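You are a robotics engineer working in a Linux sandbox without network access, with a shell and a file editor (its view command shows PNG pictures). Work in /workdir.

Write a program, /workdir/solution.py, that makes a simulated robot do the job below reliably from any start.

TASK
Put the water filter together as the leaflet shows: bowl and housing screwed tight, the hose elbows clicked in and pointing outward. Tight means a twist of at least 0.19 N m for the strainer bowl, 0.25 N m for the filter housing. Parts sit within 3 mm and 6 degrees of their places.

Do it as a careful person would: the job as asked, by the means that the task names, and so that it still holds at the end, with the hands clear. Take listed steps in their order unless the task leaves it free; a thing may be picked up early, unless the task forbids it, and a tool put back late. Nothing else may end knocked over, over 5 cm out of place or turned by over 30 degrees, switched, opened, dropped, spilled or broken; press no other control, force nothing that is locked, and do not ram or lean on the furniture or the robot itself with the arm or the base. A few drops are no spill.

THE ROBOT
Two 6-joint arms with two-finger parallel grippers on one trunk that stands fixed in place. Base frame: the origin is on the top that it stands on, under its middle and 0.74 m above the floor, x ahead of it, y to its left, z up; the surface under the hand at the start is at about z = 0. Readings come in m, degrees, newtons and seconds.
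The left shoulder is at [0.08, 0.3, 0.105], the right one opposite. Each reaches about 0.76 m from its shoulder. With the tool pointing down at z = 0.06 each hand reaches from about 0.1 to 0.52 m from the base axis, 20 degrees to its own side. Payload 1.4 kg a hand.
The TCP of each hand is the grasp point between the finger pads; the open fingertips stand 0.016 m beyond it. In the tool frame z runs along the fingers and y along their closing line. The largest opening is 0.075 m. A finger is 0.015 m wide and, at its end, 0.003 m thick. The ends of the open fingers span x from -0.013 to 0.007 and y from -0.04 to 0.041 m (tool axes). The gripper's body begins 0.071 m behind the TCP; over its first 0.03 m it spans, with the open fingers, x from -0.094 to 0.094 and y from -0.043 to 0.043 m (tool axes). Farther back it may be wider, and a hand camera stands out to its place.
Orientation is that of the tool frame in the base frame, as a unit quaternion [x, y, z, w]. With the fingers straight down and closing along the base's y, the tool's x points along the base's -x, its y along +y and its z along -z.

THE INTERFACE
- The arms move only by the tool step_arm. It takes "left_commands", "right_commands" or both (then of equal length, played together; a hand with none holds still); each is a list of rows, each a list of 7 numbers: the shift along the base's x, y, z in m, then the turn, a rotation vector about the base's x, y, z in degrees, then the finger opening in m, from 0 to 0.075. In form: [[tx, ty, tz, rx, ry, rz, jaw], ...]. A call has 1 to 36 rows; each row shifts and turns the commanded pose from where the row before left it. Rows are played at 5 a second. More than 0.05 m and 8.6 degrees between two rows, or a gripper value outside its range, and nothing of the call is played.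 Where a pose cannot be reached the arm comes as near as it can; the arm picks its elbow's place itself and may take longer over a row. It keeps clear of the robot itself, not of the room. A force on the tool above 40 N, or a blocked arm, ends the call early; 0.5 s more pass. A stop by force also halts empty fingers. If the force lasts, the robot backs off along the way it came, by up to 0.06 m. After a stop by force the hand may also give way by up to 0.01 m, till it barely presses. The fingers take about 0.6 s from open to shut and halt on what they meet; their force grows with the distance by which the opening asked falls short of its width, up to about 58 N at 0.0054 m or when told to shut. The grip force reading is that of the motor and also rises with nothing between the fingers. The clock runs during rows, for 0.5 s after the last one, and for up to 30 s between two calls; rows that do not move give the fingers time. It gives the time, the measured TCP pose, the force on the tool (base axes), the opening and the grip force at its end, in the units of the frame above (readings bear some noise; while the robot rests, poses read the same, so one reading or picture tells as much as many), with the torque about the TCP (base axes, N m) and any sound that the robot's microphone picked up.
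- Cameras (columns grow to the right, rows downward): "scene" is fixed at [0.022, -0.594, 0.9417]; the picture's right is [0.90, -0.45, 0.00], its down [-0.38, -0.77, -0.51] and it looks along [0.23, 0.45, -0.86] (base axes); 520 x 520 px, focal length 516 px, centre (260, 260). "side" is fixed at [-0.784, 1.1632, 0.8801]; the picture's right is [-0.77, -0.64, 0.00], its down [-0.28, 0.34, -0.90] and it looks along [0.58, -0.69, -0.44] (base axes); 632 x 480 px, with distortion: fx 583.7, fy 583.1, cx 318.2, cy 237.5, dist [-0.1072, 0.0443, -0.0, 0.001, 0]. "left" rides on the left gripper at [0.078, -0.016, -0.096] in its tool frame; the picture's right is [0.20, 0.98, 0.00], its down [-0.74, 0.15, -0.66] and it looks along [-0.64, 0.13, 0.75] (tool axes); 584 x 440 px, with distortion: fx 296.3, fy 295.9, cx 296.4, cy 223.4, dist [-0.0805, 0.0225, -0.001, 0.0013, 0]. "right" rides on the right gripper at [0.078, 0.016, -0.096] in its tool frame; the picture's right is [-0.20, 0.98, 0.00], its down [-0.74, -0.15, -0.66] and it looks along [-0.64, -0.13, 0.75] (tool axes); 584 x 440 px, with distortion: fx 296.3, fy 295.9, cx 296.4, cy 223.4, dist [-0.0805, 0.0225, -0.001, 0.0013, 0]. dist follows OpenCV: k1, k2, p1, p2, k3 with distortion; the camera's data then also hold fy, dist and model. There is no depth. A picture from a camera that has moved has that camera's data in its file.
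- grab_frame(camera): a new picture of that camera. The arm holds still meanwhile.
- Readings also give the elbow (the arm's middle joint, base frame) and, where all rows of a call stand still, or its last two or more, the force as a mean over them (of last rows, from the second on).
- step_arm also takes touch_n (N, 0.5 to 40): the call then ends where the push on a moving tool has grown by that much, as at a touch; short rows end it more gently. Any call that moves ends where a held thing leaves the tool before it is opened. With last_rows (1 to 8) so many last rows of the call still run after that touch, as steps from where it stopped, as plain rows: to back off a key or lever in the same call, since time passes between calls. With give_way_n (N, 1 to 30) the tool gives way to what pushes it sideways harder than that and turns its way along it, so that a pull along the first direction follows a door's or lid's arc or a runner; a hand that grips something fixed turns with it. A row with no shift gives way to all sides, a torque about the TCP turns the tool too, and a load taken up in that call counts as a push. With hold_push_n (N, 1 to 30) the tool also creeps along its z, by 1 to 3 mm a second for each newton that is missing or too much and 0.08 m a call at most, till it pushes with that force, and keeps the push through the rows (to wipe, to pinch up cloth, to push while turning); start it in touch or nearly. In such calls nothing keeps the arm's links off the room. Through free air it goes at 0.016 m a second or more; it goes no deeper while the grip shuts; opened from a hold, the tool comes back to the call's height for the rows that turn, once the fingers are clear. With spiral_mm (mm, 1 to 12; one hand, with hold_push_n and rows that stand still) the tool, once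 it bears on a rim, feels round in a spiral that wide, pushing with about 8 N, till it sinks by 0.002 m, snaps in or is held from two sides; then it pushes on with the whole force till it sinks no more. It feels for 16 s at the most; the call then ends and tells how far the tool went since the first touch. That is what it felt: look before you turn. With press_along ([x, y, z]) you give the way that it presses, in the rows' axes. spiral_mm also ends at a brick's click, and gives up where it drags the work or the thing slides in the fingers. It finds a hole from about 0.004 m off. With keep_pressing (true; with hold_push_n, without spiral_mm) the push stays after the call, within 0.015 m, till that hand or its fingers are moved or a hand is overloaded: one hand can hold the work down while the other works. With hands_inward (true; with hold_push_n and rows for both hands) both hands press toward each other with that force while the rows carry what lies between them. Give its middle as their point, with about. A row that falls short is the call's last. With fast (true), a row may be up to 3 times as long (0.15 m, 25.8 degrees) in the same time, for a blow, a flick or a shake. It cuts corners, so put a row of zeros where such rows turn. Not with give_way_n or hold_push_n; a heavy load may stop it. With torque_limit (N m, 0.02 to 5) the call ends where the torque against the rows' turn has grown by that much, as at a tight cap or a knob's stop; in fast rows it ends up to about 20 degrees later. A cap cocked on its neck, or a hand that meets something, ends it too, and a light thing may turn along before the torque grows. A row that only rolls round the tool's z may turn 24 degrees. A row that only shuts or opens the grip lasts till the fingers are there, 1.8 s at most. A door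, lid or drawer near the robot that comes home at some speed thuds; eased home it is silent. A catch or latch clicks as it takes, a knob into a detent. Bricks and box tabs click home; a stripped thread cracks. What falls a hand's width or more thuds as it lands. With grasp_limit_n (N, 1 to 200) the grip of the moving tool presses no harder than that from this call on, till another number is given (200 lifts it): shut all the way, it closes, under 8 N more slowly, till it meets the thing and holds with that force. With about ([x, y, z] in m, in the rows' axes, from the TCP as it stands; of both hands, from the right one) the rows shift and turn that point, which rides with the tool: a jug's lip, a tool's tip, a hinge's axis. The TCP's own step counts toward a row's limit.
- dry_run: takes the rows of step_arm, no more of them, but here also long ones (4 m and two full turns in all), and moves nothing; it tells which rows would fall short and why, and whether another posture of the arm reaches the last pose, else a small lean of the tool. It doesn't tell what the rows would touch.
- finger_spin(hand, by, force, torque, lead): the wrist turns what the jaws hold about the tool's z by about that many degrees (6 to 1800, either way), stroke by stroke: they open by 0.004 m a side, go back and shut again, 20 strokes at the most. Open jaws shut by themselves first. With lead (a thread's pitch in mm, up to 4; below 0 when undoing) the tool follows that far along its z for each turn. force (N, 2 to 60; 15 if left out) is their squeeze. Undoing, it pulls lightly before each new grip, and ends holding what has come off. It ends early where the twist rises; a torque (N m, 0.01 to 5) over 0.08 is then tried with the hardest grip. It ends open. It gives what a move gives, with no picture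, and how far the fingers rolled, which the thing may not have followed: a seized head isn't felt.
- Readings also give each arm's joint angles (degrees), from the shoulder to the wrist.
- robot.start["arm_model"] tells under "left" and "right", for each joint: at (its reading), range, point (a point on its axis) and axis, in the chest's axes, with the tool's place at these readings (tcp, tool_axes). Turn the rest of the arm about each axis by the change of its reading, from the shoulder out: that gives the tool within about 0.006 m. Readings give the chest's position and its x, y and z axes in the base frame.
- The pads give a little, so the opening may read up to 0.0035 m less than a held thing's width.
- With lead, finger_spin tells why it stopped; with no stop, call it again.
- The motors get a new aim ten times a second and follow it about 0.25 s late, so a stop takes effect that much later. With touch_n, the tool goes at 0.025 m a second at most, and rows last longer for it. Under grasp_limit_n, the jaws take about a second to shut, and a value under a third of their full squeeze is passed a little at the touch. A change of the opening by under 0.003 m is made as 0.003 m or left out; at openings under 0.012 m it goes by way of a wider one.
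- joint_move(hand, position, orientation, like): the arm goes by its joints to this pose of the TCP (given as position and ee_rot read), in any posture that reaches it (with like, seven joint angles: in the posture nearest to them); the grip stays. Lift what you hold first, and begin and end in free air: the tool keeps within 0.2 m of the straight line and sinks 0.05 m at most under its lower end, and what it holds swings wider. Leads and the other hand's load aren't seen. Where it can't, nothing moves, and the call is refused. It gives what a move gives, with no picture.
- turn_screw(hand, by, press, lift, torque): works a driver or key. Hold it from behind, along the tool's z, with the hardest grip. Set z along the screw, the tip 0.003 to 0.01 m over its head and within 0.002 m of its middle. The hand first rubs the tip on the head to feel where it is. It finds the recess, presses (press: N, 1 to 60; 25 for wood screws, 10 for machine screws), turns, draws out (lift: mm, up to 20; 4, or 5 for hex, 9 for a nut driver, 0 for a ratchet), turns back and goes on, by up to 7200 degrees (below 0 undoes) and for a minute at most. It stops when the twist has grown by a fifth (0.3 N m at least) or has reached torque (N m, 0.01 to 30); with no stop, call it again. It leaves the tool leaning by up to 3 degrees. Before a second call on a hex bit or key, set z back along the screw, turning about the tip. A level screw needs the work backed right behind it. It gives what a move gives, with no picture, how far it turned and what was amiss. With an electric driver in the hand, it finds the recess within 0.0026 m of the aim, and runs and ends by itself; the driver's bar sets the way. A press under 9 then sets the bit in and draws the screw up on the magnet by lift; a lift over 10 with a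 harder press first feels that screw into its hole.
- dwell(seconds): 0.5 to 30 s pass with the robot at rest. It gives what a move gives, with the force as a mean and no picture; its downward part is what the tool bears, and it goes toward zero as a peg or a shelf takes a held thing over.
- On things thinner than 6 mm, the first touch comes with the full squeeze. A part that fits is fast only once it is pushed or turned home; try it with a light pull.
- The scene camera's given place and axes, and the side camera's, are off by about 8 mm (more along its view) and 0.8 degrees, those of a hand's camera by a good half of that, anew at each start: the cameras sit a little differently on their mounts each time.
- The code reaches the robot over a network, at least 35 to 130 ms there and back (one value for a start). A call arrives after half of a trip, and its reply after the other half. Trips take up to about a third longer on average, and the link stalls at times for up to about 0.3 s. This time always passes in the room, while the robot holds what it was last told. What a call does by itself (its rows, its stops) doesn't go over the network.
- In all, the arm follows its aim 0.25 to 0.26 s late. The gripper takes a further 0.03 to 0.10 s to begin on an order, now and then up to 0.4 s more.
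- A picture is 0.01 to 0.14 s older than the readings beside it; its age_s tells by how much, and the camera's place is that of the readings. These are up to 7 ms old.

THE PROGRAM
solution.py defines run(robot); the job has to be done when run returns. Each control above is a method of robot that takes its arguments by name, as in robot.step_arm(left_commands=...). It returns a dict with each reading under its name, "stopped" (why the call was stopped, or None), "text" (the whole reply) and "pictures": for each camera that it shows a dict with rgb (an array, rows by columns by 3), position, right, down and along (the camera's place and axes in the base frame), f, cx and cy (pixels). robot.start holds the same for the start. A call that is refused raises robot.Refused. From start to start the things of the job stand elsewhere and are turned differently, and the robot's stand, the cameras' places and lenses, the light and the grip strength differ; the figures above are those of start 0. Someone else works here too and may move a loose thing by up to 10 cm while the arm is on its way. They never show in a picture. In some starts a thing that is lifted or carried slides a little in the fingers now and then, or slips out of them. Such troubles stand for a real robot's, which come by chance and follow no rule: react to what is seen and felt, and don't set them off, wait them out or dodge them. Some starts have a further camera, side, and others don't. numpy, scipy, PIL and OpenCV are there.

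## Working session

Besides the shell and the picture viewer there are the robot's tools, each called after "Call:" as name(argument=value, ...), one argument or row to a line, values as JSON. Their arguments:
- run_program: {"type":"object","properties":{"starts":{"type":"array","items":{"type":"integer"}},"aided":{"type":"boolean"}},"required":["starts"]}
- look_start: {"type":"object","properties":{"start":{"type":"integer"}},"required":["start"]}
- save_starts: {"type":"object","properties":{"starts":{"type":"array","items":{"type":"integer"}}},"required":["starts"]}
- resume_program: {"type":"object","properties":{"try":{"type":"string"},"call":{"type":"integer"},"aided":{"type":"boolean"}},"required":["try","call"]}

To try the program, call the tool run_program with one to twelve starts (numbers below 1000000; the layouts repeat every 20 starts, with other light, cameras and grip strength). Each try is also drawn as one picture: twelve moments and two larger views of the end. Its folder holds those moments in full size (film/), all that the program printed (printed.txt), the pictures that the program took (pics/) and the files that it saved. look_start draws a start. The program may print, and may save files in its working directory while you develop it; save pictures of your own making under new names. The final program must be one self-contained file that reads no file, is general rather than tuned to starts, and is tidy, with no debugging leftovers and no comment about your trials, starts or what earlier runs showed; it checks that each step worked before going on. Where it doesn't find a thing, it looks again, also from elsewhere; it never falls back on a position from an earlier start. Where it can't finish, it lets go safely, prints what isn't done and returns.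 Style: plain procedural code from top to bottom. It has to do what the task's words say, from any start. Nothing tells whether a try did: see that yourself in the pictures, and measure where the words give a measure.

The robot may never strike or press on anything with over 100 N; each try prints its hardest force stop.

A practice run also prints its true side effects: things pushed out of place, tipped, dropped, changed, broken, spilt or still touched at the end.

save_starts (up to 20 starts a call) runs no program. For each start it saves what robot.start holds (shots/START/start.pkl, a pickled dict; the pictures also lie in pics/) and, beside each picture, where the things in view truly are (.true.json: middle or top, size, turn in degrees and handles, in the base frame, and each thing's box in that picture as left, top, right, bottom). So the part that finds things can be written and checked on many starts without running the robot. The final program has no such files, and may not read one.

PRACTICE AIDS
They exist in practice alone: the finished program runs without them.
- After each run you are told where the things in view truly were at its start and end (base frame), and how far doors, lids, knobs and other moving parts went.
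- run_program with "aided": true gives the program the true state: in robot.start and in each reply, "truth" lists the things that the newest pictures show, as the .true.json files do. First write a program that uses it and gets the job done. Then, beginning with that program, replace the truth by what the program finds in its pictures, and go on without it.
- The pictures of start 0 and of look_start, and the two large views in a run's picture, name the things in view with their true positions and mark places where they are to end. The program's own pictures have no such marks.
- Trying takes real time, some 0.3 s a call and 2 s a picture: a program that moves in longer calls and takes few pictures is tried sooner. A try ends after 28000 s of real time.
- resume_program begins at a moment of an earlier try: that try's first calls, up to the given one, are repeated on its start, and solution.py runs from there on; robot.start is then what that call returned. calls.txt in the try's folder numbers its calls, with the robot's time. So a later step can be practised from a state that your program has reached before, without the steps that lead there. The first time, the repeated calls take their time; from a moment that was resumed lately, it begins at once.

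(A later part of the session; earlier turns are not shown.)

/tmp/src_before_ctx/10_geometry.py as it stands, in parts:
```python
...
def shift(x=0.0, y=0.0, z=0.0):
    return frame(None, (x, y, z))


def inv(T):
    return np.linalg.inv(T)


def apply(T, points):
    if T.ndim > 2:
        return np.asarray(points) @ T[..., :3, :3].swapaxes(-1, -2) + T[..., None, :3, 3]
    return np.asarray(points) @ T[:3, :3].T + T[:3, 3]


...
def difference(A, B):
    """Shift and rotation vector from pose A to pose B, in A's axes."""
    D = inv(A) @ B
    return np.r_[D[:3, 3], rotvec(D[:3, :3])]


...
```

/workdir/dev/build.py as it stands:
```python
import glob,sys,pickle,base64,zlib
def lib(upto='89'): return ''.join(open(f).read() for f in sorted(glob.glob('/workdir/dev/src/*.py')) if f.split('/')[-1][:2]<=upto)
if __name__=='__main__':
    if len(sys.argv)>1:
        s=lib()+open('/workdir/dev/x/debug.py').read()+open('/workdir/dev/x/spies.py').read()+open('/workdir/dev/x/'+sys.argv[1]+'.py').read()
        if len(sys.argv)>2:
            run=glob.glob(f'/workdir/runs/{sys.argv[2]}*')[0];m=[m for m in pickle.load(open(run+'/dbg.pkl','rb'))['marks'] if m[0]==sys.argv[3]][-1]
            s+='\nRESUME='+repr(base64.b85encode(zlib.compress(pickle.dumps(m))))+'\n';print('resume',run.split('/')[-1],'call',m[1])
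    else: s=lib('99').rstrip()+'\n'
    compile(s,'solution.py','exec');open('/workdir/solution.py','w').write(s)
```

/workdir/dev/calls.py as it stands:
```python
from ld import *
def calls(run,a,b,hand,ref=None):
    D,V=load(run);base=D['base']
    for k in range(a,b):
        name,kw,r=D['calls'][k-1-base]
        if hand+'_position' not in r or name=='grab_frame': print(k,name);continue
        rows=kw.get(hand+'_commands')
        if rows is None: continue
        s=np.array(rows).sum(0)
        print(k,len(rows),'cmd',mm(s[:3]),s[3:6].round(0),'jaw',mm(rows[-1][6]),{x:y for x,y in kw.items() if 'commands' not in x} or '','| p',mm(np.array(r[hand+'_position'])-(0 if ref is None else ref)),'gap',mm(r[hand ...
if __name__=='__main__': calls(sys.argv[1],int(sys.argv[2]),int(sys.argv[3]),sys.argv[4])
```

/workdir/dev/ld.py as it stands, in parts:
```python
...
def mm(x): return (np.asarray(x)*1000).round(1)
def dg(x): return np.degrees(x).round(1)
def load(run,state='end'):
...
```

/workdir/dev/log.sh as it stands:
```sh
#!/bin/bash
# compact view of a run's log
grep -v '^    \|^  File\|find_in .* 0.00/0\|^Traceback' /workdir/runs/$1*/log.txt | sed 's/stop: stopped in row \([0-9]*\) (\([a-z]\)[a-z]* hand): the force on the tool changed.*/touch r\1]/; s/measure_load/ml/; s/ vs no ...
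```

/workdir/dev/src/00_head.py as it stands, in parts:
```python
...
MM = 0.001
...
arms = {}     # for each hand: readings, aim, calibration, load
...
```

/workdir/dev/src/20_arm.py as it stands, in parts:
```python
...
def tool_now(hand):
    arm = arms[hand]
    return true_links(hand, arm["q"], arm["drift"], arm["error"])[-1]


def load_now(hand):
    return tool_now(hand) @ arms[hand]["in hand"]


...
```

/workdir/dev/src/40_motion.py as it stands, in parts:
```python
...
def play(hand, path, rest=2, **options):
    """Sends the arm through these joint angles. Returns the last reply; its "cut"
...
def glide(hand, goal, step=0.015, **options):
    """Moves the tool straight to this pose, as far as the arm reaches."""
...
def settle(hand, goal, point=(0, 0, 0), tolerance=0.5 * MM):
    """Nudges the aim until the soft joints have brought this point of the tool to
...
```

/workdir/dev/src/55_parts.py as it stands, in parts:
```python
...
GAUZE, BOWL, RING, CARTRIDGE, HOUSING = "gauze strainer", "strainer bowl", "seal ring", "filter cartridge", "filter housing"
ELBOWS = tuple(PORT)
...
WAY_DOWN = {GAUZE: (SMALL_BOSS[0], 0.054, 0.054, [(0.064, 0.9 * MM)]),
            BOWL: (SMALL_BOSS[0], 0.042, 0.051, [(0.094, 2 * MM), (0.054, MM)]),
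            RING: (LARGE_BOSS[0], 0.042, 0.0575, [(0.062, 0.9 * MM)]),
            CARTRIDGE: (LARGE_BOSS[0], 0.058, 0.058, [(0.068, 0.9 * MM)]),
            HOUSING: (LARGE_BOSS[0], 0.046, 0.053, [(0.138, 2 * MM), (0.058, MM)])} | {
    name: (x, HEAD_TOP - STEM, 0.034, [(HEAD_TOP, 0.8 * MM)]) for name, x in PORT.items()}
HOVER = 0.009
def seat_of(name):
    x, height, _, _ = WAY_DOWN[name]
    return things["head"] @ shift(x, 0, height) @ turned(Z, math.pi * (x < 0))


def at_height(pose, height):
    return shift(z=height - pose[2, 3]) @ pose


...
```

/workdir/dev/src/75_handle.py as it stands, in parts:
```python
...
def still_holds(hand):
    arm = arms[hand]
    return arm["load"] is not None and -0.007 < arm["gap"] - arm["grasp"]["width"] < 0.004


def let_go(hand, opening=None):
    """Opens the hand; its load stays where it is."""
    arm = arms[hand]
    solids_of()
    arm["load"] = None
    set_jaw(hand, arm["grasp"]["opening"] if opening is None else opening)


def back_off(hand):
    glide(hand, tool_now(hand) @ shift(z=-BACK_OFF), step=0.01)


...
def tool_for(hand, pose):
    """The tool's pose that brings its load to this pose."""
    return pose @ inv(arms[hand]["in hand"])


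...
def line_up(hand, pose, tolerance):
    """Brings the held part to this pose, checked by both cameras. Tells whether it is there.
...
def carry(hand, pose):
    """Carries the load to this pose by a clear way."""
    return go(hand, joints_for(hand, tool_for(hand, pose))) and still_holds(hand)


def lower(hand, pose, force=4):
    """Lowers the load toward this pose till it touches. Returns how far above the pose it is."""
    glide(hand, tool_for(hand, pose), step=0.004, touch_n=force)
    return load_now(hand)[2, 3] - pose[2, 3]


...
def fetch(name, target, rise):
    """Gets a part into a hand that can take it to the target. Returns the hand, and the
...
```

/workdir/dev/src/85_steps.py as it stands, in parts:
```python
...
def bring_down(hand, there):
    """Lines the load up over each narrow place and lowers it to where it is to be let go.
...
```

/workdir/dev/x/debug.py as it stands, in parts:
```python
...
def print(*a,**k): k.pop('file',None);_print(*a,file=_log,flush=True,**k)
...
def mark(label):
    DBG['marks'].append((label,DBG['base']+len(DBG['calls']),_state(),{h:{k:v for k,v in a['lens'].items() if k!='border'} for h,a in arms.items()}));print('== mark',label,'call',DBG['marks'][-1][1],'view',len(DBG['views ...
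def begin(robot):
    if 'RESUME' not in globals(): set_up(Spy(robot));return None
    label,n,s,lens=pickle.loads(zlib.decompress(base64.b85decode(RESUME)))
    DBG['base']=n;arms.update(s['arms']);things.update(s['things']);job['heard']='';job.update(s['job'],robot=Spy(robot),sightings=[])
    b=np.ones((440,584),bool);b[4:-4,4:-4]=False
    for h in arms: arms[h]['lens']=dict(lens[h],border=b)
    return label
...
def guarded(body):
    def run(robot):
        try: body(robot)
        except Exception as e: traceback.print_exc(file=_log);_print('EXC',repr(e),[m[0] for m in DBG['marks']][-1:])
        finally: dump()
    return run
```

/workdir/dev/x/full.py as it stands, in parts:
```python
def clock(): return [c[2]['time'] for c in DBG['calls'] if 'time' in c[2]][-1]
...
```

```bash
cd /workdir/dev; ./log.sh 025_start2; echo; ./log.sh 025_start9
```

```text
 find_in gauze 0.82/3
 find_in bowl 0.68/3
== mark survey call 114 view 44
 found 11 t 388.6
 plan_for gauze right merit 0.92 lean -12 w26
 close_on True gap 25.0 force 11.4
 ml True [48, 47] [ 1.2 -0.2 -2.4] [-0.3 -1.1 0. ]
 ml True [50, 49] [ 1.3 -0.2 -2.5] [-0.4 -0.8 0. ]
 sink [ 0.3 -0.8 0.6]
 bring_down True at [ 0.3 -0.8 0.6]
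== mark gauze on call 156 view 51
 find_on_head gauze [-0.5 -1.1 -0.2] [-1.1 0.6 -0. ]
== mark gauze done call 161 view 53
 t 482.1 cpu 50
 find_open_end [(53, -0.0), (54, -0.0), (55, 2.1), (56, 1.9), (57, 1.7), (58, 1.6)]
 plan_for bowl left merit 0.72 lean -58 w48
 close_on True gap 47.2 force 31.1
 sink [-0.2 0.3 7.1]
 bring_down True at [-0.2 0.3 7.1]
== mark bowl on call 198 view 60
 plan_strokes right 26 lean 8.0
 twist -0.03; twist 0.07; twist 0.06; twist 0.02; twist 0.05; twist 0.03; twist 0.03; twist 0.42; [ 253 touch r9]
 feel_top 1.7
== mark bowl done call 254 view 60
 t 748.7 cpu 57
 plan_for seal ring right merit 0.94 lean -0 w5
 close_on True gap 5.6 force 7.7
 ml True [64, 63] [0.7 0.8 1.1] [-0.7 2.9 0. ]
 ml True [66, 65] [0.6 0.6 1.2] [-0.6 3. 0. ]
 sink [-0.4 1.8 17.9]
 sink [-0.7 0.1 18.1]
 bring_down True at [-0.7 0.1 18.1]
== mark seal ring on call 303 view 67
 find_on_head seal ring [ 0.4 -0.4 -0.8] [0.1 0.4 0. ]
== mark seal ring done call 308 view 69
 t 850.0 cpu 60
 plan_for cartridge right merit 0.89 lean -12 w38
 close_on True gap 36.4 force 14.1
 ml True [73, 72] [-1.5 -0.1 1.5] [-0.1 -0.8 0. ]
 ml True [75, 74] [-1.2 -0.5 1.1] [-0.2 -0.4 -0. ]
 sink [-0. 0.7 -0.3]
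 bring_down True at [-0. 0.7 -0.3]
== mark cartridge on call 350 view 76
 find_on_head cartridge [-0.9 -1.2 -0.6] [-0.4 0.4 0. ]
== mark cartridge done call 356 view 78
 t 942.4 cpu 64
 find_open_end [(78, 0.0), (79, 3.0), (80, -0.1), (81, 3.0)]
 plan_for housing right merit 0.35 lean -90 w57 RELAY to [ 0.25 -0.38 0.03] z[-0.9 -0.5 0. ]
 close_on True gap 56.4 force 41.1
 [ 379 touch r8]
 plan_for housing right merit 0.75 lean -48 w57
 close_on True gap 55.6 force 44.4
 ml True [87, 86] [ 4.7 -0.8 0.3] [-0.5 -1.8 -0. ]
 ml True [89, 88] [ 4.7 -0.8 0.3] [-0.5 -1.8 -0. ]
 ml True [91, 90] [ 3.1 -1.3 -0.2] [-0.4 -2.1 -0. ]
 ml True [93, 92] [ 3.3 -0.4 -0.4] [-0.3 -2.2 -0. ]
 sink [-0.1 0.4 8.5]
 bring_down True at [-0.1 0.4 8.5]
== mark housing on call 445 view 94
 plan_strokes right 20 lean 16.0
 twist -0.03; twist -0.07; twist 0.02; twist 0.01; twist -0.12; twist 0.03; twist -0.02; twist -0.01; twist -0.03; twist 0.19; twist 0.23; twist 0.33; twist 0.34; twist 0.39; twist 0.58; [ 539 touch r8]
 feel_top 1.8
== mark housing done call 540 view 94
 t 1404.1 cpu 77
 plan_for green elbow left merit 0.67 lean -58 w48
 close_on True gap 47.6 force 21.9
 ml True [98, 97] [-0.2 -3. 0.9] [-2.3 0.9 0.1]
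 ml True [100, 99] [-0.1 -2.7 1. ] [-2.2 0.8 0. ]
 sink [-0.5 -0.4 17. ]
 sink [-1. 0.2 17. ]
 sink [-1.5 -1. 18.1]
 settle 2.5mm 8 calls
 sink [-2.6 -1.8 18.3]
 bring_down False at [-2.6 -1.8 18.3]
 ml True [102, 101] [ 0.2 -2.3 1.1] [-2.4 0.9 1.3]
 ml True [104, 103] [-0.1 -2.5 0.9] [-2.3 0.9 1. ]
 sink [ 0.3 -0.8 13. ]
 bring_down True at [ 0.3 -0.8 13. ]
== mark green elbow on call 654 view 105
 find_on_head green elbow [-0. -0.2 0.9] [-0.1 0.1 89.5]
 plan_twist left 89.5..0.0 w20 lean -20.0
 close_on True gap 19.8 force 48.0
 push True 4
 find_on_head green elbow [-0.1 0. -0.2] [-0. 0.3 0.4]
== mark green elbow done call 684 view 109
 t 1670.0 cpu 104
 plan_for orange elbow left merit 0.42 lean 68 w48 RELAY to [0.36 0.04 0.01] z[-0.9 0.5 0. ]
 close_on True gap 47.2 force 21.0
 [ 704 touch r6]
 plan_for orange elbow right merit 0.64 lean 58 w48
 close_on True gap 47.6 force 22.5
 ml True [118, 117] [ 1.1 -0.6 1.9] [-0.1 -0.5 -0.5]
 ml True [120, 119] [ 1.4 -0.8 1.7] [-0.2 -0.9 -0.3]
 ml True [122, 121] [ 1.1 -0.7 1.9] [ 0.1 -0.4 -0.5]
 sink [-0.1 0.3 12.3]
 bring_down True at [-0.1 0.3 12.3]
== mark orange elbow on call 776 view 123
 find_on_head orange elbow [-0.1 0. 1.6] [ -0.6 0.2 -120.4]
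 plan_twist right -120.4..0.0 w48 lean -0.0
 close_on True gap 47.2 force 47.7
 push True 5
 find_on_head orange elbow [-0.2 0. -0.1] [0.1 0.2 1.1]
== mark orange elbow done call 801 view 127
 t 1909.2 cpu 127

 find_in bowl 0.62/3
== mark survey call 81 view 31
 found 11 t 283.4
 find_in gauze 0.22/2
 search_for gauze [419.8 47.2 19.9]
 plan_for gauze left merit 0.92 lean -12 w26
 close_on True gap 24.9 force 8.5
 ml True [39, 38] [-0. -0.1 2.4] [ 0.5 -0.7 0. ]
 ml True [41, 40] [-0. -0.1 2.1] [ 0.3 -0.4 0. ]
 sink [-0.6 0. 3.3]
 sink [-0.6 -1.1 0.7]
 bring_down True at [-0.6 -1.1 0.7]
== mark gauze on call 137 view 42
 find_on_head gauze [-0.2 -0.4 -0.5] [-0.4 -0.5 -0. ]
== mark gauze done call 146 view 46
 t 420.0 cpu 40
 find_open_end [(48, -0.0), (49, -0.0), (50, 1.6), (51, 1.4), (52, 3.0), (53, 2.0)]
 plan_for bowl left merit 0.44 lean -90 w48 RELAY to [0.42 0.22 0.02] z[-0. -1. 0.]
 close_on True gap 46.5 force 30.9
 [ 184 touch r9]
 plan_for bowl right merit 0.74 lean 42 w48
 close_on True gap 46.5 force 32.6
 sink [-0.6 -0.5 11. ]
 bring_down True at [-0.6 -0.5 11. ]
== mark bowl on call 224 view 58
 plan_strokes left 26 lean 8.0
 twist 0.03; twist -0.03; twist 0.07; twist 0.07; twist -0.0; twist 0.05; twist -0.01; twist 0.22; twist 0.32; twist 0.45; [ 280 touch r10]
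 feel_top -0.3
== mark bowl done call 281 view 58
 t 792.3 cpu 54
 plan_for seal ring right merit 0.86 lean -15 w5
 close_on True gap 5.4 force 8.7
 ml True [62, 61] [-0.5 0.2 0.4] [-1.5 -0.8 0. ]
 ml True [64, 63] [-0.4 0.2 -0.1] [-1.4 -0.6 0. ]
 sink [-0.3 -0.8 16.7]
 sink [ 0.5 0.9 18. ]
 sink [-0.7 0.3 17.2]
 bring_down True at [-0.7 0.3 17.2]
== mark seal ring on call 350 view 65
 find_on_head seal ring [-0.1 0.2 -0.9] [-0.5 -0.1 -0. ]
== mark seal ring done call 355 view 67
 t 902.5 cpu 58
 plan_for cartridge right merit 0.86 lean -12 w38
 close_on True gap 36.6 force 12.5
 ml True [71, 70] [ 0.8 -0. 2.2] [ 0.1 -0.9 0. ]
 sink [0.5 1. 0.2]
 bring_down True at [0.5 1. 0.2]
== mark cartridge on call 390 view 72
 find_on_head cartridge [ 0. 0.3 -0.5] [-0.1 0. 0. ]
== mark cartridge done call 396 view 74
 t 974.0 cpu 63
 find_open_end [(74, 3.0), (75, 3.0), (76, 3.0), (77, 3.0)]
 plan_for housing right merit 0.65 lean -68 w57
 close_on True gap 56.4 force 43.6
 ml True [80, 79] [-1.1 -0.8 -0. ] [-0.5 -0.4 0. ]
 ml True [82, 81] [-1.6 -0.3 0.2] [-0.1 -0.1 0. ]
 sink [ 0.1 -0.6 7.8]
 bring_down True at [ 0.1 -0.6 7.8]
== mark housing on call 442 view 83
 plan_strokes left 14 lean 16.0
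 twist -0.01; twist 0.02; twist 0.08; twist 0.02; twist 0.01; twist 0.05; twist 0.0; twist -0.05; twist -0.03; twist -0.03; twist -0.07; twist -0.0; twist 0.02; twist 0.23; twist 0.15; twist 0.14; twist 0.25; twist 0.23; twist 0.39; twist 0.48; [ 559 touch r8]
 feel_top 0.5
== mark housing done call 560 view 83
 t 1357.2 cpu 69
 plan_for green elbow left merit 0.46 lean -90 w47 RELAY to [0.17 0.17 0.01] z[0. 1. 0.]
 close_on True gap 46.2 force 22.0
 [ 582 touch r9]
 plan_for green elbow left merit 0.67 lean 50 w48
 close_on True gap 47.4 force 21.8
 ml True [90, 89] [ 0.3 -0.2 0.6] [ 0.1 0.1 -0.1]
 sink [-1.1 -0.6 16.1]
 sink [-0.1 -0.8 11.4]
 bring_down True at [-0.1 -0.8 11.4]
== mark green elbow on call 631 view 91
 find_on_head green elbow [-0.1 0.2 0.7] [ 0. -0.1 105.2]
 plan_twist left 105.2..0.0 w20 lean -20.0
 close_on True gap 19.5 force 55.0
 push True 5
 find_on_head green elbow [ 0. 0. -0.3] [ 0. 0.3 -0.2]
== mark green elbow done call 660 view 95
 t 1567.1 cpu 89
 plan_for orange elbow left merit 0.37 lean -101 w48 RELAY to [0.41 0.16 0.01] z[ 0. -1. 0.]
 close_on True gap 47.4 force 21.0
 [ 679 touch r10]
 plan_for orange elbow right merit 0.71 lean 50 w48
 close_on True gap 47.4 force 21.6
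 ml True [102, 101] [ 0.6 -0.3 -0.2] [ 0.1 -0.1 0.4]
 ml True [104, 103] [ 0.2 -0.3 -0.1] [0.2 0.1 0.3]
 ml True [106, 105] [ 0.3 -0.1 -0.1] [ 0.1 -0.2 0.3]
 sink [-0.8 0.3 16.4]
 sink [-0.1 0.6 16.2]
 sink [-0.3 0.4 13.3]
 bring_down True at [-0.3 0.4 13.3]
== mark orange elbow on call 752 view 107
 find_on_head orange elbow [-0.2 0.1 0.5] [ 0.4 -0.1 -71.9]
 plan_twist right -71.9..0.0 w48 lean -0.0
 close_on True gap 46.8 force 54.7
 push True 5
 find_on_head orange elbow [-0.4 -0.1 0.3] [-0.1 1.1 -0.4]
== mark orange elbow done call 780 view 111
 t 1797.1 cpu 110
```

```bash
cd /workdir/dev; python3 - <<'E'
from ld import *
for run in ('025_start3','025_start1','025_start2','025_start9','022_start6','022_start8','022_start10'):
    D,V=load(run);last=None
    for v in V:
        s=v['state']
        for h,a in s['arms'].items():
            if a['load'] and a['load']!=last:
                last=a['load'];d=difference(inv(a['grasp']['pose']),a['as grasped'])
                later=[w['state']['arms'][h]['in hand'] for w in V[v['n']:v['n']+4] if w['state']['arms'][h]['load']==last][-1]
                e=difference(a['as grasped'],later)
                print(run,h,last,v['n'],'grasped-nominal',mm(d[:3]),dg(d[3:]),'measured-grasped',mm(e[:3]),dg(e[3:]))
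E
python3 calls.py 025_start3 292 325 left | cut -c1-190
```

```text
025_start3 left gauze strainer 41 grasped-nominal [-0.  -0.  -1.2] [-0.   0.3  0. ] measured-grasped [-0.7  0.9 -0.7] [ 0.7  0.9 -0. ]
025_start3 left seal ring 70 grasped-nominal [-0.2 -0.   2. ] [-0.  -0.5  0. ] measured-grasped [-1.4  0.4  2.2] [-2.   1.2 -0. ]
025_start1 left gauze strainer 46 grasped-nominal [-0.1  0.  -1.9] [ 0.   0.3 -0. ] measured-grasped [0.6 0.9 0.3] [ 1. -1.  0.]
025_start1 right seal ring 65 grasped-nominal [-0.9  0.   0.2] [0.  0.1 0. ] measured-grasped [3.  0.7 1.1] [-1.4  1.   0. ]
025_start1 right filter cartridge 74 grasped-nominal [ 1.1 -0.   4. ] [-0.  -0.5 -0. ] measured-grasped [ 0.  0. -0.] [ 0. -0. -0.]
025_start1 right filter housing 83 grasped-nominal [-0.9 -0.  -0.2] [-0.   0.1  0. ] measured-grasped [-1.4  0.4 -0.1] [ 0.2  1.7 -0. ]
025_start1 left green elbow 100 grasped-nominal [-0.1 -0.5 -0.4] [-0.  0.  0.] measured-grasped [-1.1 -0.6  0.6] [ 0.2  0.6 -0.1]
025_start1 right orange elbow 113 grasped-nominal [-0.   0.1 -1.3] [0.3 0.  0. ] measured-grasped [-0.2  0.1 -0.2] [ 0.2 -0.3 -0.3]
025_start2 right gauze strainer 47 grasped-nominal [-1.  -0.  -3.3] [-0.   0.3  0. ] measured-grasped [ 2.2 -0.2  1. ] [-0.3 -1.5  0. ]
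025_start2 right seal ring 63 grasped-nominal [-1.2 -0.  -0.4] [-0.   0.3  0. ] measured-grasped [1.9 0.8 1.5] [-0.7  2.6  0. ]
025_start2 right filter cartridge 72 grasped-nominal [-0.4 -0.   0.3] [-0.  -0.1  0. ] measured-grasped [-1.1 -0.1  1.1] [-0.1 -0.7  0. ]
025_start2 right filter housing 86 grasped-nominal [ 0.4  0.  -1. ] [ 0. -0. -0.] measured-grasped [ 4.2 -0.8  1.3] [-0.5 -1.7 -0. ]
025_start2 left green elbow 97 grasped-nominal [0.3 2.  3.2] [ 0.7 -0.1  0. ] measured-grasped [-0.5 -5.  -2.2] [-3.1  1.   0.1]
025_start2 right orange elbow 117 grasped-nominal [ 0.1 -0.8  2.6] [-0.3 -0.  -0. ] measured-grasped [ 1.   0.2 -0.7] [ 0.2 -0.5 -0.5]
025_start9 left gauze strainer 38 grasped-nominal [0.5 0.  1.3] [ 0.  -0.2  0. ] measured-grasped [-0.5 -0.1  1. ] [ 0.5 -0.4 -0. ]
025_start9 right seal ring 61 grasped-nominal [-0.4  0.  -0.2] [0. 0. 0.] measured-grasped [-0.1  0.2  0.6] [-1.5 -0.8 -0. ]
025_start9 right filter cartridge 70 grasped-nominal [0.6 0.  2. ] [ 0.  -0.4  0. ] measured-grasped [ 0. -0.  0.] [-0.  0. -0.]
025_start9 right filter housing 79 grasped-nominal [-0.7 -0.  -0.3] [-0.   0.2  0. ] measured-grasped [-0.4 -0.8  0.2] [-0.5 -0.6 -0. ]
025_start9 left green elbow 89 grasped-nominal [-0.  -0.3  0.6] [-0.2  0.   0. ] measured-grasped [ 0. -0. -0.] [ 0.  0. -0.]
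025_start9 right orange elbow 101 grasped-nominal [-0.   0.2 -0.1] [0.2 0.  0. ] measured-grasped [ 0.6 -0.5 -0.1] [-0.  -0.1  0.4]
022_start6 left gauze strainer 36 grasped-nominal [ 0.2  0.  -0.5] [ 0. -0.  0.] measured-grasped [ 0.5  1.  -0.5] [ 0.6 -1.1  0. ]
022_start6 right seal ring 54 grasped-nominal [-0.5  0.  -0.4] [ 0. -0.  0.] measured-grasped [-0.8  0.9  0.6] [ 0.3 -0.3 -0. ]
022_start6 left filter cartridge 63 grasped-nominal [ 0.8 -0.  -0.4] [-0.  -0.3 -0. ] measured-grasped [-1.2 -0.9  0.5] [-0.9  0.9 -0. ]
022_start6 right filter housing 80 grasped-nominal [ 2.3 -0.  -0. ] [-0.  -0.2 -0. ] measured-grasped [-0.4  0.1 -0.4] [ 0.1 -0.1  0. ]
022_start6 left green elbow 90 grasped-nominal [0.1 0.7 1.6] [ 0.4 -0.1 -0. ] measured-grasped [-0.2  0.1 -0.5] [-0.8  0.2  0. ]
022_start6 right orange elbow 116 grasped-nominal [-0.   0.1  0.8] [ 0.2  0.  -0. ] measured-grasped [ 0.4 -0.2 -0.3] [-0.3 -0.4 -0.3]
022_start8 right gauze strainer 44 grasped-nominal [ 0.5 -0.  -0.7] [-0.  -0.1  0. ] measured-grasped [0.4 0.5 0.2] [ 0.3 -0.1 -0. ]
022_start8 right seal ring 58 grasped-nominal [ 0.   0.  -0.2] [0.  0.2 0. ] measured-grasped [ 0.  0. -0.] [-0. -0. -0.]
022_start10 left gauze strainer 37 grasped-nominal [ 0.8 -0.   3. ] [-0.  -0.3  0. ] measured-grasped [ 0. -0.  0.] [-0.  0.  0.]
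022_start10 right seal ring 52 grasped-nominal [ 0.4 -0.  -0.2] [-0.  -0.3 -0. ] measured-grasped [ 1.5 -0.4  1.9] [ 0.7  1.6 -0. ]
292 20 cmd [  60.2 -318.3  -94.1] [-27.  -2. -11.] jaw 0.0  | p [407.8 -77.7  54.1] gap 0.0 g 25.9 F [-1.29, 0.93, 0.11] T [0.03, -0.02, 0.0]  
293 grab_frame
294 21 cmd [-16.7 -22.2  28. ] [ 11. -55. -61.] jaw 0.0  | p [ 393.5 -100.    82.5] gap 0.0 g 26.6 F [-0.4, 0.43, -0.03] T [0.02, 0.02, 0.02]  
295 grab_frame
296 4 cmd [0. 0. 0.] [0. 0. 0.] jaw 21.0 {'grasp_limit_n': 30} | p [ 393.6 -100.3   82.7] gap 21.1 g 0.1 F [0.46, 0.0, 0.01] T [0.02, 0.03, -0.01]  
297 13 cmd [-39.4  11.9   3.4] [19. 14. 23.] jaw 21.0  | p [352.5 -89.2  84.3] gap 21.1 g 0.2 F [-0.58, 0.99, -0.44] T [0.01, 0.01, -0.02]  
298 grab_frame
299 8 cmd [ 11.3  -0.2 -43.6] [ 1.  0. -0.] jaw 21.0 {'touch_n': 10} | p [364.5 -90.   43.1] gap 21.1 g 0.0 F [-0.47, -0.4, 0.39] T [0.04, -0.02, 0.02]  
300 2 cmd [ 0.1  0.9 -1.7] [-0.  0. -0.] jaw 21.0  | p [364.6 -88.9  40.9] gap 21.1 g 0.1 F [0.5, -0.4, 1.0] T [-0.01, -0.01, -0.01]  
301 4 cmd [0. 0. 0.] [0. 0. 0.] jaw 0.0 {'grasp_limit_n': 8} | p [365.  -87.3  38.6] gap 5.5 g 9.1 F [-0.07, 0.17, 0.03] T [0.03, 0.03, 0.01]  
302 3 cmd [0. 0. 0.] [0. 0. 0.] jaw 0.0  | p [365.  -87.3  38.6] gap 5.5 g 8.9 F [-0.34, 0.34, 0.17] T [0.01, 0.02, 0.02]  
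303 7 cmd [ 0.5  0.5 40. ] [ 0. -0. -0.] jaw 0.0  | p [365.7 -88.1  79.7] gap 5.5 g 9.4 F [-0.86, 0.64, -0.43] T [0.03, 0.0, -0.02]  
304 17 cmd [ -7.6 260.6  13.6] [  1.  -4. -29.] jaw 0.0  | p [357.1 173.9  90.5] gap 5.5 g 9.1 F [1.03, -0.46, 0.28] T [-0.03, -0.03, -0.02]  
305 3 cmd [ 0.4 -1.1 -1.9] [-0. -1. -0.] jaw 0.0 {'touch_n': 4} | p [357.4 172.4  88.5] gap 5.5 g 9.5 F [0.2, -0.05, -0.16] T [-0.02, 0.04, 0.01]  
306 2 cmd [0.1 0.3 0.1] [ 0.  0. -0.] jaw 0.0  | p [357.4 172.3  89. ] gap 5.5 g 8.9 F [0.0, 0.6, -0.3] T [0.01, 0.01, -0.03]  
307 2 cmd [ 0.1  0.3 -0.2] [ 0.  0. -0.] jaw 0.0  | p [357.4 172.3  89. ] gap 5.5 g 8.7 F [-1.1, 0.0, 0.6] T [-0.01, -0.03, -0.03]  
308 2 cmd [ 0.1  0.3 -0.2] [ 0.  0. -0.] jaw 0.0  | p [358.1 172.9  88.8] gap 5.5 g 8.6 F [0.2, 0.5, 0.3] T [-0.01, 0.0, 0.01]  
309 2 cmd [-0.4 -0.  -0.1] [0. 0. 0.] jaw 0.0  | p [357.5 172.5  89.6] gap 5.5 g 9.0 F [0.7, -0.6, -0.5] T [-0.02, 0.01, -0.02]  
310 2 cmd [-0.   0.2 -0.7] [-0. -0.  0.] jaw 0.0  | p [357.9 172.5  89.1] gap 5.5 g 9.4 F [-1.0, -0.5, -1.2] T [0.01, 0.0, 0.06]  
311 2 cmd [-0.2  0.2 -0.4] [ 0. -0.  0.] jaw 0.0  | p [358.1 173.   89.2] gap 5.5 g 8.8 F [0.1, 0.2, 0.3] T [-0.01, -0.01, -0.03]  
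312 2 cmd [-0.4 -0.1 -0.4] [ 0. -0.  0.] jaw 0.0  | p [357.3 173.2  86.8] gap 5.5 g 9.3 F [0.4, -0.4, 0.4] T [-0.04, 0.01, -0.01]  
313 2 cmd [ 0.  -0.6  1.3] [-0.  0. -0.] jaw 0.0  | p [357.1 173.3  87.8] gap 5.5 g 9.4 F [0.1, 0.6, -0.2] T [-0.03, -0.02, 0.0]  
315 grab_frame
316 grab_frame
317 3 cmd [ 0.6 -2.5 -0.5] [ 1. -2.  0.] jaw 0.0  | p [358.7 170.2  87.1] gap 5.5 g 9.0 F [0.83, -0.04, 0.11] T [0.0, 0.01, 0.01]  
318 2 cmd [-0.7  0.3  0.1] [ 0. -0. -0.] jaw 0.0  | p [358.3 169.5  87.3] gap 5.5 g 9.0 F [0.8, 0.2, 0.1] T [-0.03, 0.0, -0.01]  
319 2 cmd [-0.4  0.8 -0. ] [ 0. -0. -0.] jaw 0.0  | p [357.3 170.3  87.8] gap 5.5 g 8.6 F [0.8, 0.6, 0.3] T [0.02, 0.01, -0.01]  
320 2 cmd [ 0.3  0.3 -0.4] [0. 0. 0.] jaw 0.0  | p [356.8 171.3  87.5] gap 5.5 g 9.4 F [-0.4, -0.4, -0.1] T [0.03, 0.02, 0.02]  
321 2 cmd [ 0.7 -0.2 -0.2] [-0.  0.  0.] jaw 0.0  | p [357.2 171.5  87.7] gap 5.5 g 8.8 F [-0.9, 0.5, -0.2] T [0.0, 0.0, -0.03]  
322 2 cmd [ 0.5 -0.1 -0.3] [ 0.  0. -0.] jaw 0.0  | p [357.2 171.5  87.7] gap 5.5 g 9.1 F [-0.9, -0.1, -0.1] T [-0.03, -0.01, 0.0]  
323 2 cmd [ 0.5 -0.1 -0.3] [ 0.  0. -0.] jaw 0.0  | p [358.  171.1  87.6] gap 5.5 g 8.7 F [-0.3, 1.0, 0.1] T [-0.01, -0.03, -0.04]  
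324 grab_frame
```

```bash
cd /workdir/dev; python3 calls.py 025_start1 425 470 right | cut -c1-190; python3 t41.py 025_start1 425 445 right | cut -c1-170
```

```text
425 2 cmd [-0.6 -0.3 -0.2] [ 0.  0. -0.] jaw 73.0  | p [ 423.7 -291.8   38.4] gap 73.3 g 0.1 F [-0.4, 0.7, -0.9] T [-0.05, 0.0, -0.02]  
426 4 cmd [0. 0. 0.] [0. 0. 0.] jaw 0.0 {'grasp_limit_n': 45} | p [ 424.1 -292.6   38.8] gap 56.4 g 40.3 F [0.25, -0.09, -0.07] T [0.04, -0.02, 0.01]  
427 3 cmd [0. 0. 0.] [0. 0. 0.] jaw 0.0  | p [ 424.1 -292.6   38.8] gap 56.4 g 40.1 F [0.14, 0.14, -0.08] T [-0.03, 0.0, 0.02]  
428 7 cmd [-0.1  0.2 40.1] [0. 0. 0.] jaw 0.0  | p [ 421.7 -292.8   73.6] gap 56.4 g 39.8 F [-0.09, 0.01, -1.71] T [-0.03, -0.01, 0.0]  
429 29 cmd [-81.8 253.3 151.8] [-95. -14.  76.] jaw 0.0  | p [341.1 -39.6 228.1] gap 56.4 g 40.6 F [-0.15, -0.27, -0.85] T [0.01, 0.02, 0.02]  
430 3 cmd [ 1.4  0.3 -0.4] [-0. -1. -0.] jaw 0.0 {'touch_n': 4} | p [342.5 -37.8 227. ] gap 56.4 g 39.9 F [0.33, 0.53, -0.5] T [-0.01, -0.01, -0.02]  
431 2 cmd [ 0.  -1.1  0.5] [ 0. -0. -0.] jaw 0.0  | p [342.7 -39.1 225.6] gap 56.4 g 40.0 F [0.4, 0.4, -0.2] T [0.0, 0.01, 0.0]  
432 2 cmd [ 0.3 -0.6  1.4] [ 0. -0. -0.] jaw 0.0  | p [342.8 -39.6 226. ] gap 56.4 g 40.5 F [-0.3, 0.6, 0.0] T [0.02, 0.01, -0.03]  
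434 grab_frame
435 grab_frame
437 22 cmd [  1.    1.9 -77.9] [1. 1. 0.] jaw 0.0 {'touch_n': 4} | p [342.9 -39.3 153.9] gap 56.4 g 40.0 F [-0.11, 0.2, -0.18] T [0.01, -0.01, 0.0]  
438 18 cmd [ 0.8 -1.5 78. ] [ 0. -0.  0.] jaw 0.0  | p [342.7 -40.9 229.5] gap 56.4 g 40.6 F [-0.12, -1.06, -1.75] T [0.02, 0.02, 0.01]  
439 5 cmd [-1.9  0.1  1. ] [-1.  1.  0.] jaw 0.0  | p [340.8 -40.7 230.8] gap 56.4 g 40.1 F [-0.16, -0.73, -1.53] T [-0.01, -0.04, -0.01]  
440 4 cmd [ 3.4  0.6 -2.9] [ 1. -0. -0.] jaw 0.0 {'touch_n': 4} | p [343.9 -39.5 228.6] gap 56.4 g 40.4 F [-0.56, -0.53, -1.06] T [-0.02, -0.01, 0.0]  
441 2 cmd [ 0.3 -0.6 -0.5] [-0. -0. -0.] jaw 0.0  | p [343.8 -39.4 227.4] gap 56.4 g 40.5 F [-0.3, 0.4, -1.2] T [0.0, 0.02, 0.01]  
442 2 cmd [ 0.2 -0.5  0.4] [-0. -0.  0.] jaw 0.0  | p [343.8 -39.4 227.4] gap 56.4 g 40.2 F [0.2, -0.5, -1.6] T [0.0, 0.06, 0.0]  
443 2 cmd [ 0.2 -0.5  0.4] [-0. -0.  0.] jaw 0.0  | p [344.  -40.2 227.4] gap 56.4 g 40.4 F [-0.7, -0.9, -0.2] T [0.02, -0.02, -0.02]  
445 grab_frame
446 grab_frame
448 22 cmd [ -0.4   1.3 -78.7] [ 0.  0. -0.] jaw 0.0 {'touch_n': 4} | p [345.1 -37.9 153.1] gap 56.4 g 39.8 F [-0.21, 0.18, -0.53] T [0.01, -0.04, -0.01]  
449 18 cmd [ 1.2 -0.7 79.5] [ 0. -0.  0.] jaw 0.0  | p [347.3 -39.4 229.9] gap 56.4 g 40.1 F [-0.52, -1.0, -1.76] T [0.01, -0.04, -0.02]  
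450 5 cmd [-3.3  0.4  3.9] [0. 0. 0.] jaw 0.0  | p [344.2 -39.  233.8] gap 56.4 g 40.1 F [-0.19, -0.68, -1.61] T [-0.05, 0.02, -0.03]  
451 4 cmd [-0.4 -1.  -5.2] [0. 0. 0.] jaw 0.0 {'touch_n': 4} | p [343.7 -39.2 226.8] gap 56.4 g 40.6 F [0.59, 1.32, -0.01] T [-0.02, 0.02, 0.03]  
452 2 cmd [ 0.1 -0.6  1.2] [ 0. -0.  0.] jaw 0.0  | p [343.8 -39.4 226.8] gap 56.4 g 39.8 F [0.7, 0.0, -0.6] T [0.03, -0.02, 0.01]  
453 2 cmd [ 0.1 -0.6  1.2] [ 0. -0.  0.] jaw 0.0  | p [343.6 -40.1 229.5] gap 56.4 g 40.4 F [0.8, 0.3, -0.2] T [-0.06, 0.01, 0.0]  
454 2 cmd [ 0.4 -0.3 -0.7] [-0.  0. -0.] jaw 0.0  | p [342.9 -41.  229.7] gap 56.4 g 39.8 F [-0.2, -0.6, -1.5] T [-0.03, 0.03, 0.0]  
455 2 cmd [ 1.   0.2 -0.8] [-0. -0. -0.] jaw 0.0  | p [343.9 -41.  229.8] gap 56.4 g 39.9 F [-0.4, -0.8, -1.1] T [-0.03, -0.03, 0.03]  
457 grab_frame
458 grab_frame
459 3 cmd [ 0.4  0.4 -0.3] [-1. -1. -0.] jaw 0.0  | p [345.3 -40.1 229.3] gap 56.4 g 40.2 F [0.29, 0.09, -0.35] T [0.02, 0.01, 0.0]  
460 2 cmd [-1.1  0.2 -0.3] [-0. -0.  0.] jaw 0.0  | p [344.  -39.6 227.9] gap 56.4 g 39.7 F [0.9, 0.3, -0.6] T [0.0, 0.0, -0.01]  
461 grab_frame
462 grab_frame
464 22 cmd [ -1.3   2.  -79.2] [0. 0. 0.] jaw 0.0 {'touch_n': 4} | p [342.5 -38.2 151.2] gap 56.3 g 40.1 F [0.09, -0.03, -0.2] T [0.0, -0.02, 0.0]  
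465 2 cmd [ 0.   0.3 -1.8] [0. 0. 0.] jaw 0.0  | p [341.9 -38.1 149.8] gap 56.3 g 39.8 F [0.4, 0.3, -1.1] T [0.03, 0.0, 0.0]  
466 2 cmd [ 0.5  0.2 -0.8] [0. 0. 0.] jaw 0.0  | p [342.3 -37.6 148.2] gap 56.3 g 40.4 F [-0.1, 0.5, -0.8] T [-0.02, -0.02, -0.01]  
468 grab_frame
469 grab_frame
425    2 daim  -0.13   0.05  -0.02   0.20   0.15   0.02 | dq  -0.16   0.07  -0.22   0.82   0.22   0.28 | e  -0.04  -2.53  -3.61   5.67   0.12  -0.05
426    4 daim   0.00   0.00   0.00   0.00   0.00   0.00 | dq  -0.20   0.01   0.01  -0.10   0.23   0.05 | e   0.17  -2.53  -3.62   5.77  -0.12  -0.10
427    3 daim   0.00   0.00   0.00   0.00   0.00   0.00 | dq   0.00   0.00   0.00   0.00   0.00   0.00 | e   0.17  -2.53  -3.62   5.77  -0.12  -0.10
428    7 daim   0.02  -2.56  -6.58   9.11  -0.01  -0.03 | dq   0.08  -3.07  -5.31   9.19  -0.52  -0.11 | e   0.11  -2.03  -4.88   5.69   0.40  -0.02
429   29 daim  77.76   6.10 -34.19  37.07 -87.00  32.55 | dq  77.78   2.40 -30.78  36.35 -85.50  32.33 | e   0.09   1.66  -8.29   6.40  -1.10   0.20
430    3 daim   0.11  -0.15   0.90  -1.07  -1.00  -0.18 | dq   0.23   0.25   0.52  -0.95  -1.00  -0.13 | e  -0.02   1.26  -7.91   6.28  -1.10   0.16
431    2 daim  -0.08  -0.22   0.18  -0.06   0.00  -0.04 | dq  -0.12  -0.05   0.33  -0.01   0.00   0.13 | e   0.02   1.09  -8.07   6.23  -1.10  -0.02
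432    2 daim  -0.08  -0.16  -0.09  -0.04   0.00  -0.13 | dq  -0.01  -0.08   0.08  -0.10  -0.10  -0.38 | e  -0.05   1.02  -8.24   6.29  -1.00   0.24
437   22 daim  -0.54  -1.84  19.23 -17.91   1.81   0.43 | dq  -0.35  -0.85  17.02 -17.44   1.19   0.54 | e  -0.23   0.02  -6.03   5.82  -0.38   0.12
438   18 daim  -0.23   1.98 -20.32  18.15   0.03   0.30 | dq  -0.09   0.05 -17.34  17.49  -0.00   0.09 | e  -0.37   1.95  -9.01   6.48  -0.35   0.33
439    5 daim   0.16   0.48  -1.17   1.59   0.34   0.21 | dq   0.11   0.73  -1.68   2.16   0.60  -0.01 | e  -0.31   1.70  -8.50   5.90  -0.60   0.55
440    4 daim  -0.48  -0.14   0.94  -1.65   0.13   0.16 | dq  -0.45  -0.11   0.65  -1.58   0.31   0.37 | e  -0.33   1.67  -8.22   5.83  -0.78   0.34
441    2 daim  -0.05   0.03   0.13  -0.02  -0.12  -0.14 | dq   0.06   0.03   0.29  -0.27  -0.11  -0.38 | e  -0.45   1.67  -8.38   6.09  -0.79   0.58
442    2 daim  -0.05   0.03  -0.11   0.18  -0.07   0.09 | dq   0.00   0.00   0.00   0.00   0.00   0.00 | e  -0.49   1.70  -8.49   6.27  -0.86   0.67
443    2 daim  -0.05   0.03  -0.11   0.18  -0.07   0.09 | dq  -0.04  -0.05   0.14   0.09  -0.19   0.34 | e  -0.51   1.78  -8.74   6.37  -0.74   0.41
```

```bash
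cd /workdir/dev; cat > x/spir.py <<'E'
def show(hand,label,r=None):
    name=arms[hand]['load'];d=difference(arms[hand]['there'],load_now(hand))
    print(label,mm(apply(inv(seat_of(name)),load_now(hand)[:3,3])),dg(d[3:]),'gap',mm(arms[hand]['gap']),'F',arms[hand]['force'].round(1),'' if r is None else [l[:250] for l in r['text'].split('\n') if not l.startswith(('left','right','chest'))])
def test(name,trials):
    _,_,free,narrows=WAY_DOWN[name]
    lowest,top=free,narrows[0][0]+HOVER+0.004
    hand,there=fetch(name,at_height(seat_of(name),lowest),top-lowest);arms[hand]['there']=there
    carry(hand,at_height(there,top));line_up(hand,at_height(there,top-0.004),0.8*MM);mark(name+' held')
    for dx,dy,F,w in trials:
        close=shift(dx*MM,dy*MM)@at_height(there,narrows[-1][0]+2.5*MM)
        lower(hand,close);settle(hand,tool_for(hand,close),arms[hand]['in hand'][:3,3],0.7*MM);show(hand,f'{dx} {dy} {F} {w} start t{clock()}')
        r=play(hand,[arms[hand]['aim']],rest=2,hold_push_n=F,press_along=[0,0,-1],spiral_mm=w);show(hand,'   end',r)
        glide(hand,shift(z=top-load_now(hand)[2,3])@tool_now(hand),step=0.004)
        if not still_holds(hand): return
    line_up(hand,at_height(there,top-0.004),0.8*MM)
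    return hand,there
def body(robot):
    begin(robot)
    hand,there=test(ELBOWS[0],[(0,0,3,3),(1,0,3,3),(0,1.5,3,3),(-2,0,3,3),(0,-2,5,3),(1.5,1.5,5,4),(0,0,2,2),(1,-1,2,2)])
    bring_down(hand,there);let_go(hand);back_off(hand)
    hand,there=test(CARTRIDGE,[(0,0,3,3),(2,0,3,3),(0,2.5,3,4)])
run=guarded(body)
E
python3 build.py spir 025_start9 survey
```

```text
resume 025_start9 call 81
```

Call:
resume_program(
  try="025_start9",
  call=81,
  aided=true,
)

```text
start 9: the program ran to its end; ended at 593 s after 111 calls; force stops 0; side effects: none; picture: runs/026_start9/film.png
truly, at the start (base frame, m): gauze strainer middle [0.414, 0.059, 0.02], turned -94.0 degrees; seal ring middle [0.153, -0.196, 0.02], turned 79.0 degrees; filter cartridge middle [0.383, -0.095, 0.04], turned 33.0 degrees; strainer bowl middle [0.433, 0.183, 0.024], turned 41.0 degrees; filter housing middle [0.378, -0.229, 0.029], turned 121.0 degrees; hose elbow middle [0.151, 0.139, 0.008], turned 86.0 degrees; hose elbow middle [0.429, 0.285, 0.008], turned 118.0 degrees; elbow block middle [0.375, 0.34, 0.013], turned -90.0 degrees; filter leaflet middle [0.613, 0.104, 0.133], turned -86.0 degrees; seal rest middle [0.153, -0.196, 0.009], turned -101.0 degrees
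truly, at the end (base frame, m): gauze strainer middle [0.414, 0.059, 0.02], turned -94.0 degrees; seal ring middle [0.153, -0.196, 0.02], turned 79.0 degrees; filter cartridge middle [0.383, -0.095, 0.04], turned 33.0 degrees; strainer bowl middle [0.433, 0.183, 0.024], turned 41.0 degrees; filter housing middle [0.378, -0.229, 0.029], turned 121.0 degrees; hose elbow middle [0.151, 0.139, 0.008], turned 86.0 degrees; hose elbow middle [0.429, 0.285, 0.008], turned 118.0 degrees; seal rest middle [0.153, -0.196, 0.009], turned -101.0 degrees; elbow block middle [0.375, 0.34, 0.013], turned -90.0 degrees
EXC Unfinished('the green elbow could not be picked up') []
```

```bash
cd /workdir/dev; cut -c1-400 ../runs/026_start9/log.txt
```

```text
  plan_for green elbow left merit 0.46 lean 105 w20 RELAY to [0.17 0.17 0.01] z[0. 1. 0.]
   [ 90 stop: None ["left hand out of reach, approached as far as the arm can: row 6 (row 6: the arm would meet the robot's body; short by 0.005 m and 0.0 degrees)"] ]
  pick FAILED
  plan_for green elbow left merit 0.46 lean 105 w20 RELAY to [0.17 0.17 0.01] z[0. 1. 0.]
   [ 103 stop: None ["left hand out of reach, approached as far as the arm can: row 1 (row 1: the arm would meet the robot's body; short by 0.005 m and 0.0 degrees)"] ]
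   [ 104 stop: None ["left hand out of reach, approached as far as the arm can: row 1 (row 1: the arm would meet the robot's body; short by 0.005 m and 0.0 degrees)"] ]
   [ 105 stop: None ["left hand out of reach, approached as far as the arm can: row 1 (row 1: the arm would meet the robot's body; short by 0.005 m and 0.0 degrees)"] ]
   [ 106 stop: None ["left hand out of reach, approached as far as the arm can: row 1 (row 1: the arm would meet the robot's body; short by 0.005 m and 0.0 degrees)"] ]
   [ 107 stop: None ["left hand out of reach, approached as far as the arm can: row 1 (row 1: the arm would meet the robot's body; short by 0.005 m and 0.0 degrees)"] ]
   [ 108 stop: None ["left hand out of reach, approached as far as the arm can: row 1 (row 1: the arm would meet the robot's body; short by 0.005 m and 0.0 degrees)"] ]
   [ 109 stop: None ["left hand out of reach, approached as far as the arm can: row 1 (row 1: the arm would meet the robot's body; short by 0.005 m and 0.0 degrees)"] ]
   [ 110 stop: None ["left hand out of reach, approached as far as the arm can: row 1 (row 1: the arm would meet the robot's body; short by 0.005 m and 0.0 degrees)"] ]
  settle 4.0mm 8 calls
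  pick FAILED
  plan_for green elbow left merit 0.46 lean 105 w20 RELAY to [0.17 0.17 0.01] z[0. 1. 0.]
   [ 123 stop: None ["left hand out of reach, approached as far as the arm can: row 6 (row 6: the arm would meet the robot's body; short by 0.005 m and 0.0 degrees)"] ]
  pick FAILED
  plan_for green elbow left merit 0.46 lean 105 w20 RELAY to [0.17 0.17 0.01] z[0. 1. 0.]
   [ 137 stop: None ["left hand out of reach, approached as far as the arm can: row 6 (row 6: the arm would meet the robot's body; short by 0.005 m and 0.0 degrees)"] ]
  pick FAILED
  plan_for green elbow left merit 0.46 lean 105 w20 RELAY to [0.17 0.17 0.01] z[0. 1. 0.]
   [ 149 stop: None ["left hand out of reach, approached as far as the arm can: row 6 (row 6: the arm would meet the robot's body; short by 0.005 m and 0.0 degrees)"] ]
  pick FAILED
  plan_for green elbow left merit 0.46 lean 105 w20 RELAY to [0.17 0.17 0.01] z[0. 1. 0.]
   [ 163 stop: None ["left hand out of reach, approached as far as the arm can: row 6 (row 6: the arm would meet the robot's body; short by 0.005 m and 0.0 degrees)"] ]
  pick FAILED
  plan_for green elbow left merit 0.46 lean 105 w20 RELAY to [0.17 0.17 0.01] z[0. 1. 0.]
   [ 176 stop: None ["left hand out of reach, approached as far as the arm can: row 6 (row 6: the arm would meet the robot's body; short by 0.006 m and 0.0 degrees)"] ]
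  pick FAILED
  plan_for green elbow left merit 0.46 lean 105 w20 RELAY to [0.17 0.17 0.01] z[0. 1. 0.]
   [ 190 stop: None ["left hand out of reach, approached as far as the arm can: row 6 (row 6: the arm would meet the robot's body; short by 0.005 m and 0.0 degrees)"] ]
  pick FAILED
Traceback (most recent call last):
  File "solution.py", line 2298, in run
    try: body(robot)
         ~~~~^^^^^^^
  File "solution.py", line 2345, in body
    hand,there=test(ELBOWS[0],[(0,0,3,3),(1,0,3,3),(0,1.5,3,3),(-2,0,3,3),(0,-2,5,3),(1.5,1.5,5,4),(0,0,2,2),(1,-1,2,2)])
               ~~~~^^^^^^^^^^^^^^^^^^^^^^^^^^^^^^^^^^^^^^^^^^^^^^^^^^^^^^^^^^^^^^^^^^^^^^^^^^^^^^^^^^^^^^^^^^^^^^^^^^^^^^
  File "solution.py", line 2333, in test
    hand,there=fetch(name,at_height(seat_of(name),lowest),top-lowest);arms[hand]['there']=there
               ~~~~~^^^^^^^^^^^^^^^^^^^^^^^^^^^^^^^^^^^^^^^^^^^^^^^^^
  File "solution.py", line 1958, in fetch
    raise Unfinished(f"the {name} could not be picked up")
<run_path>.Unfinished: the green elbow could not be picked up
```

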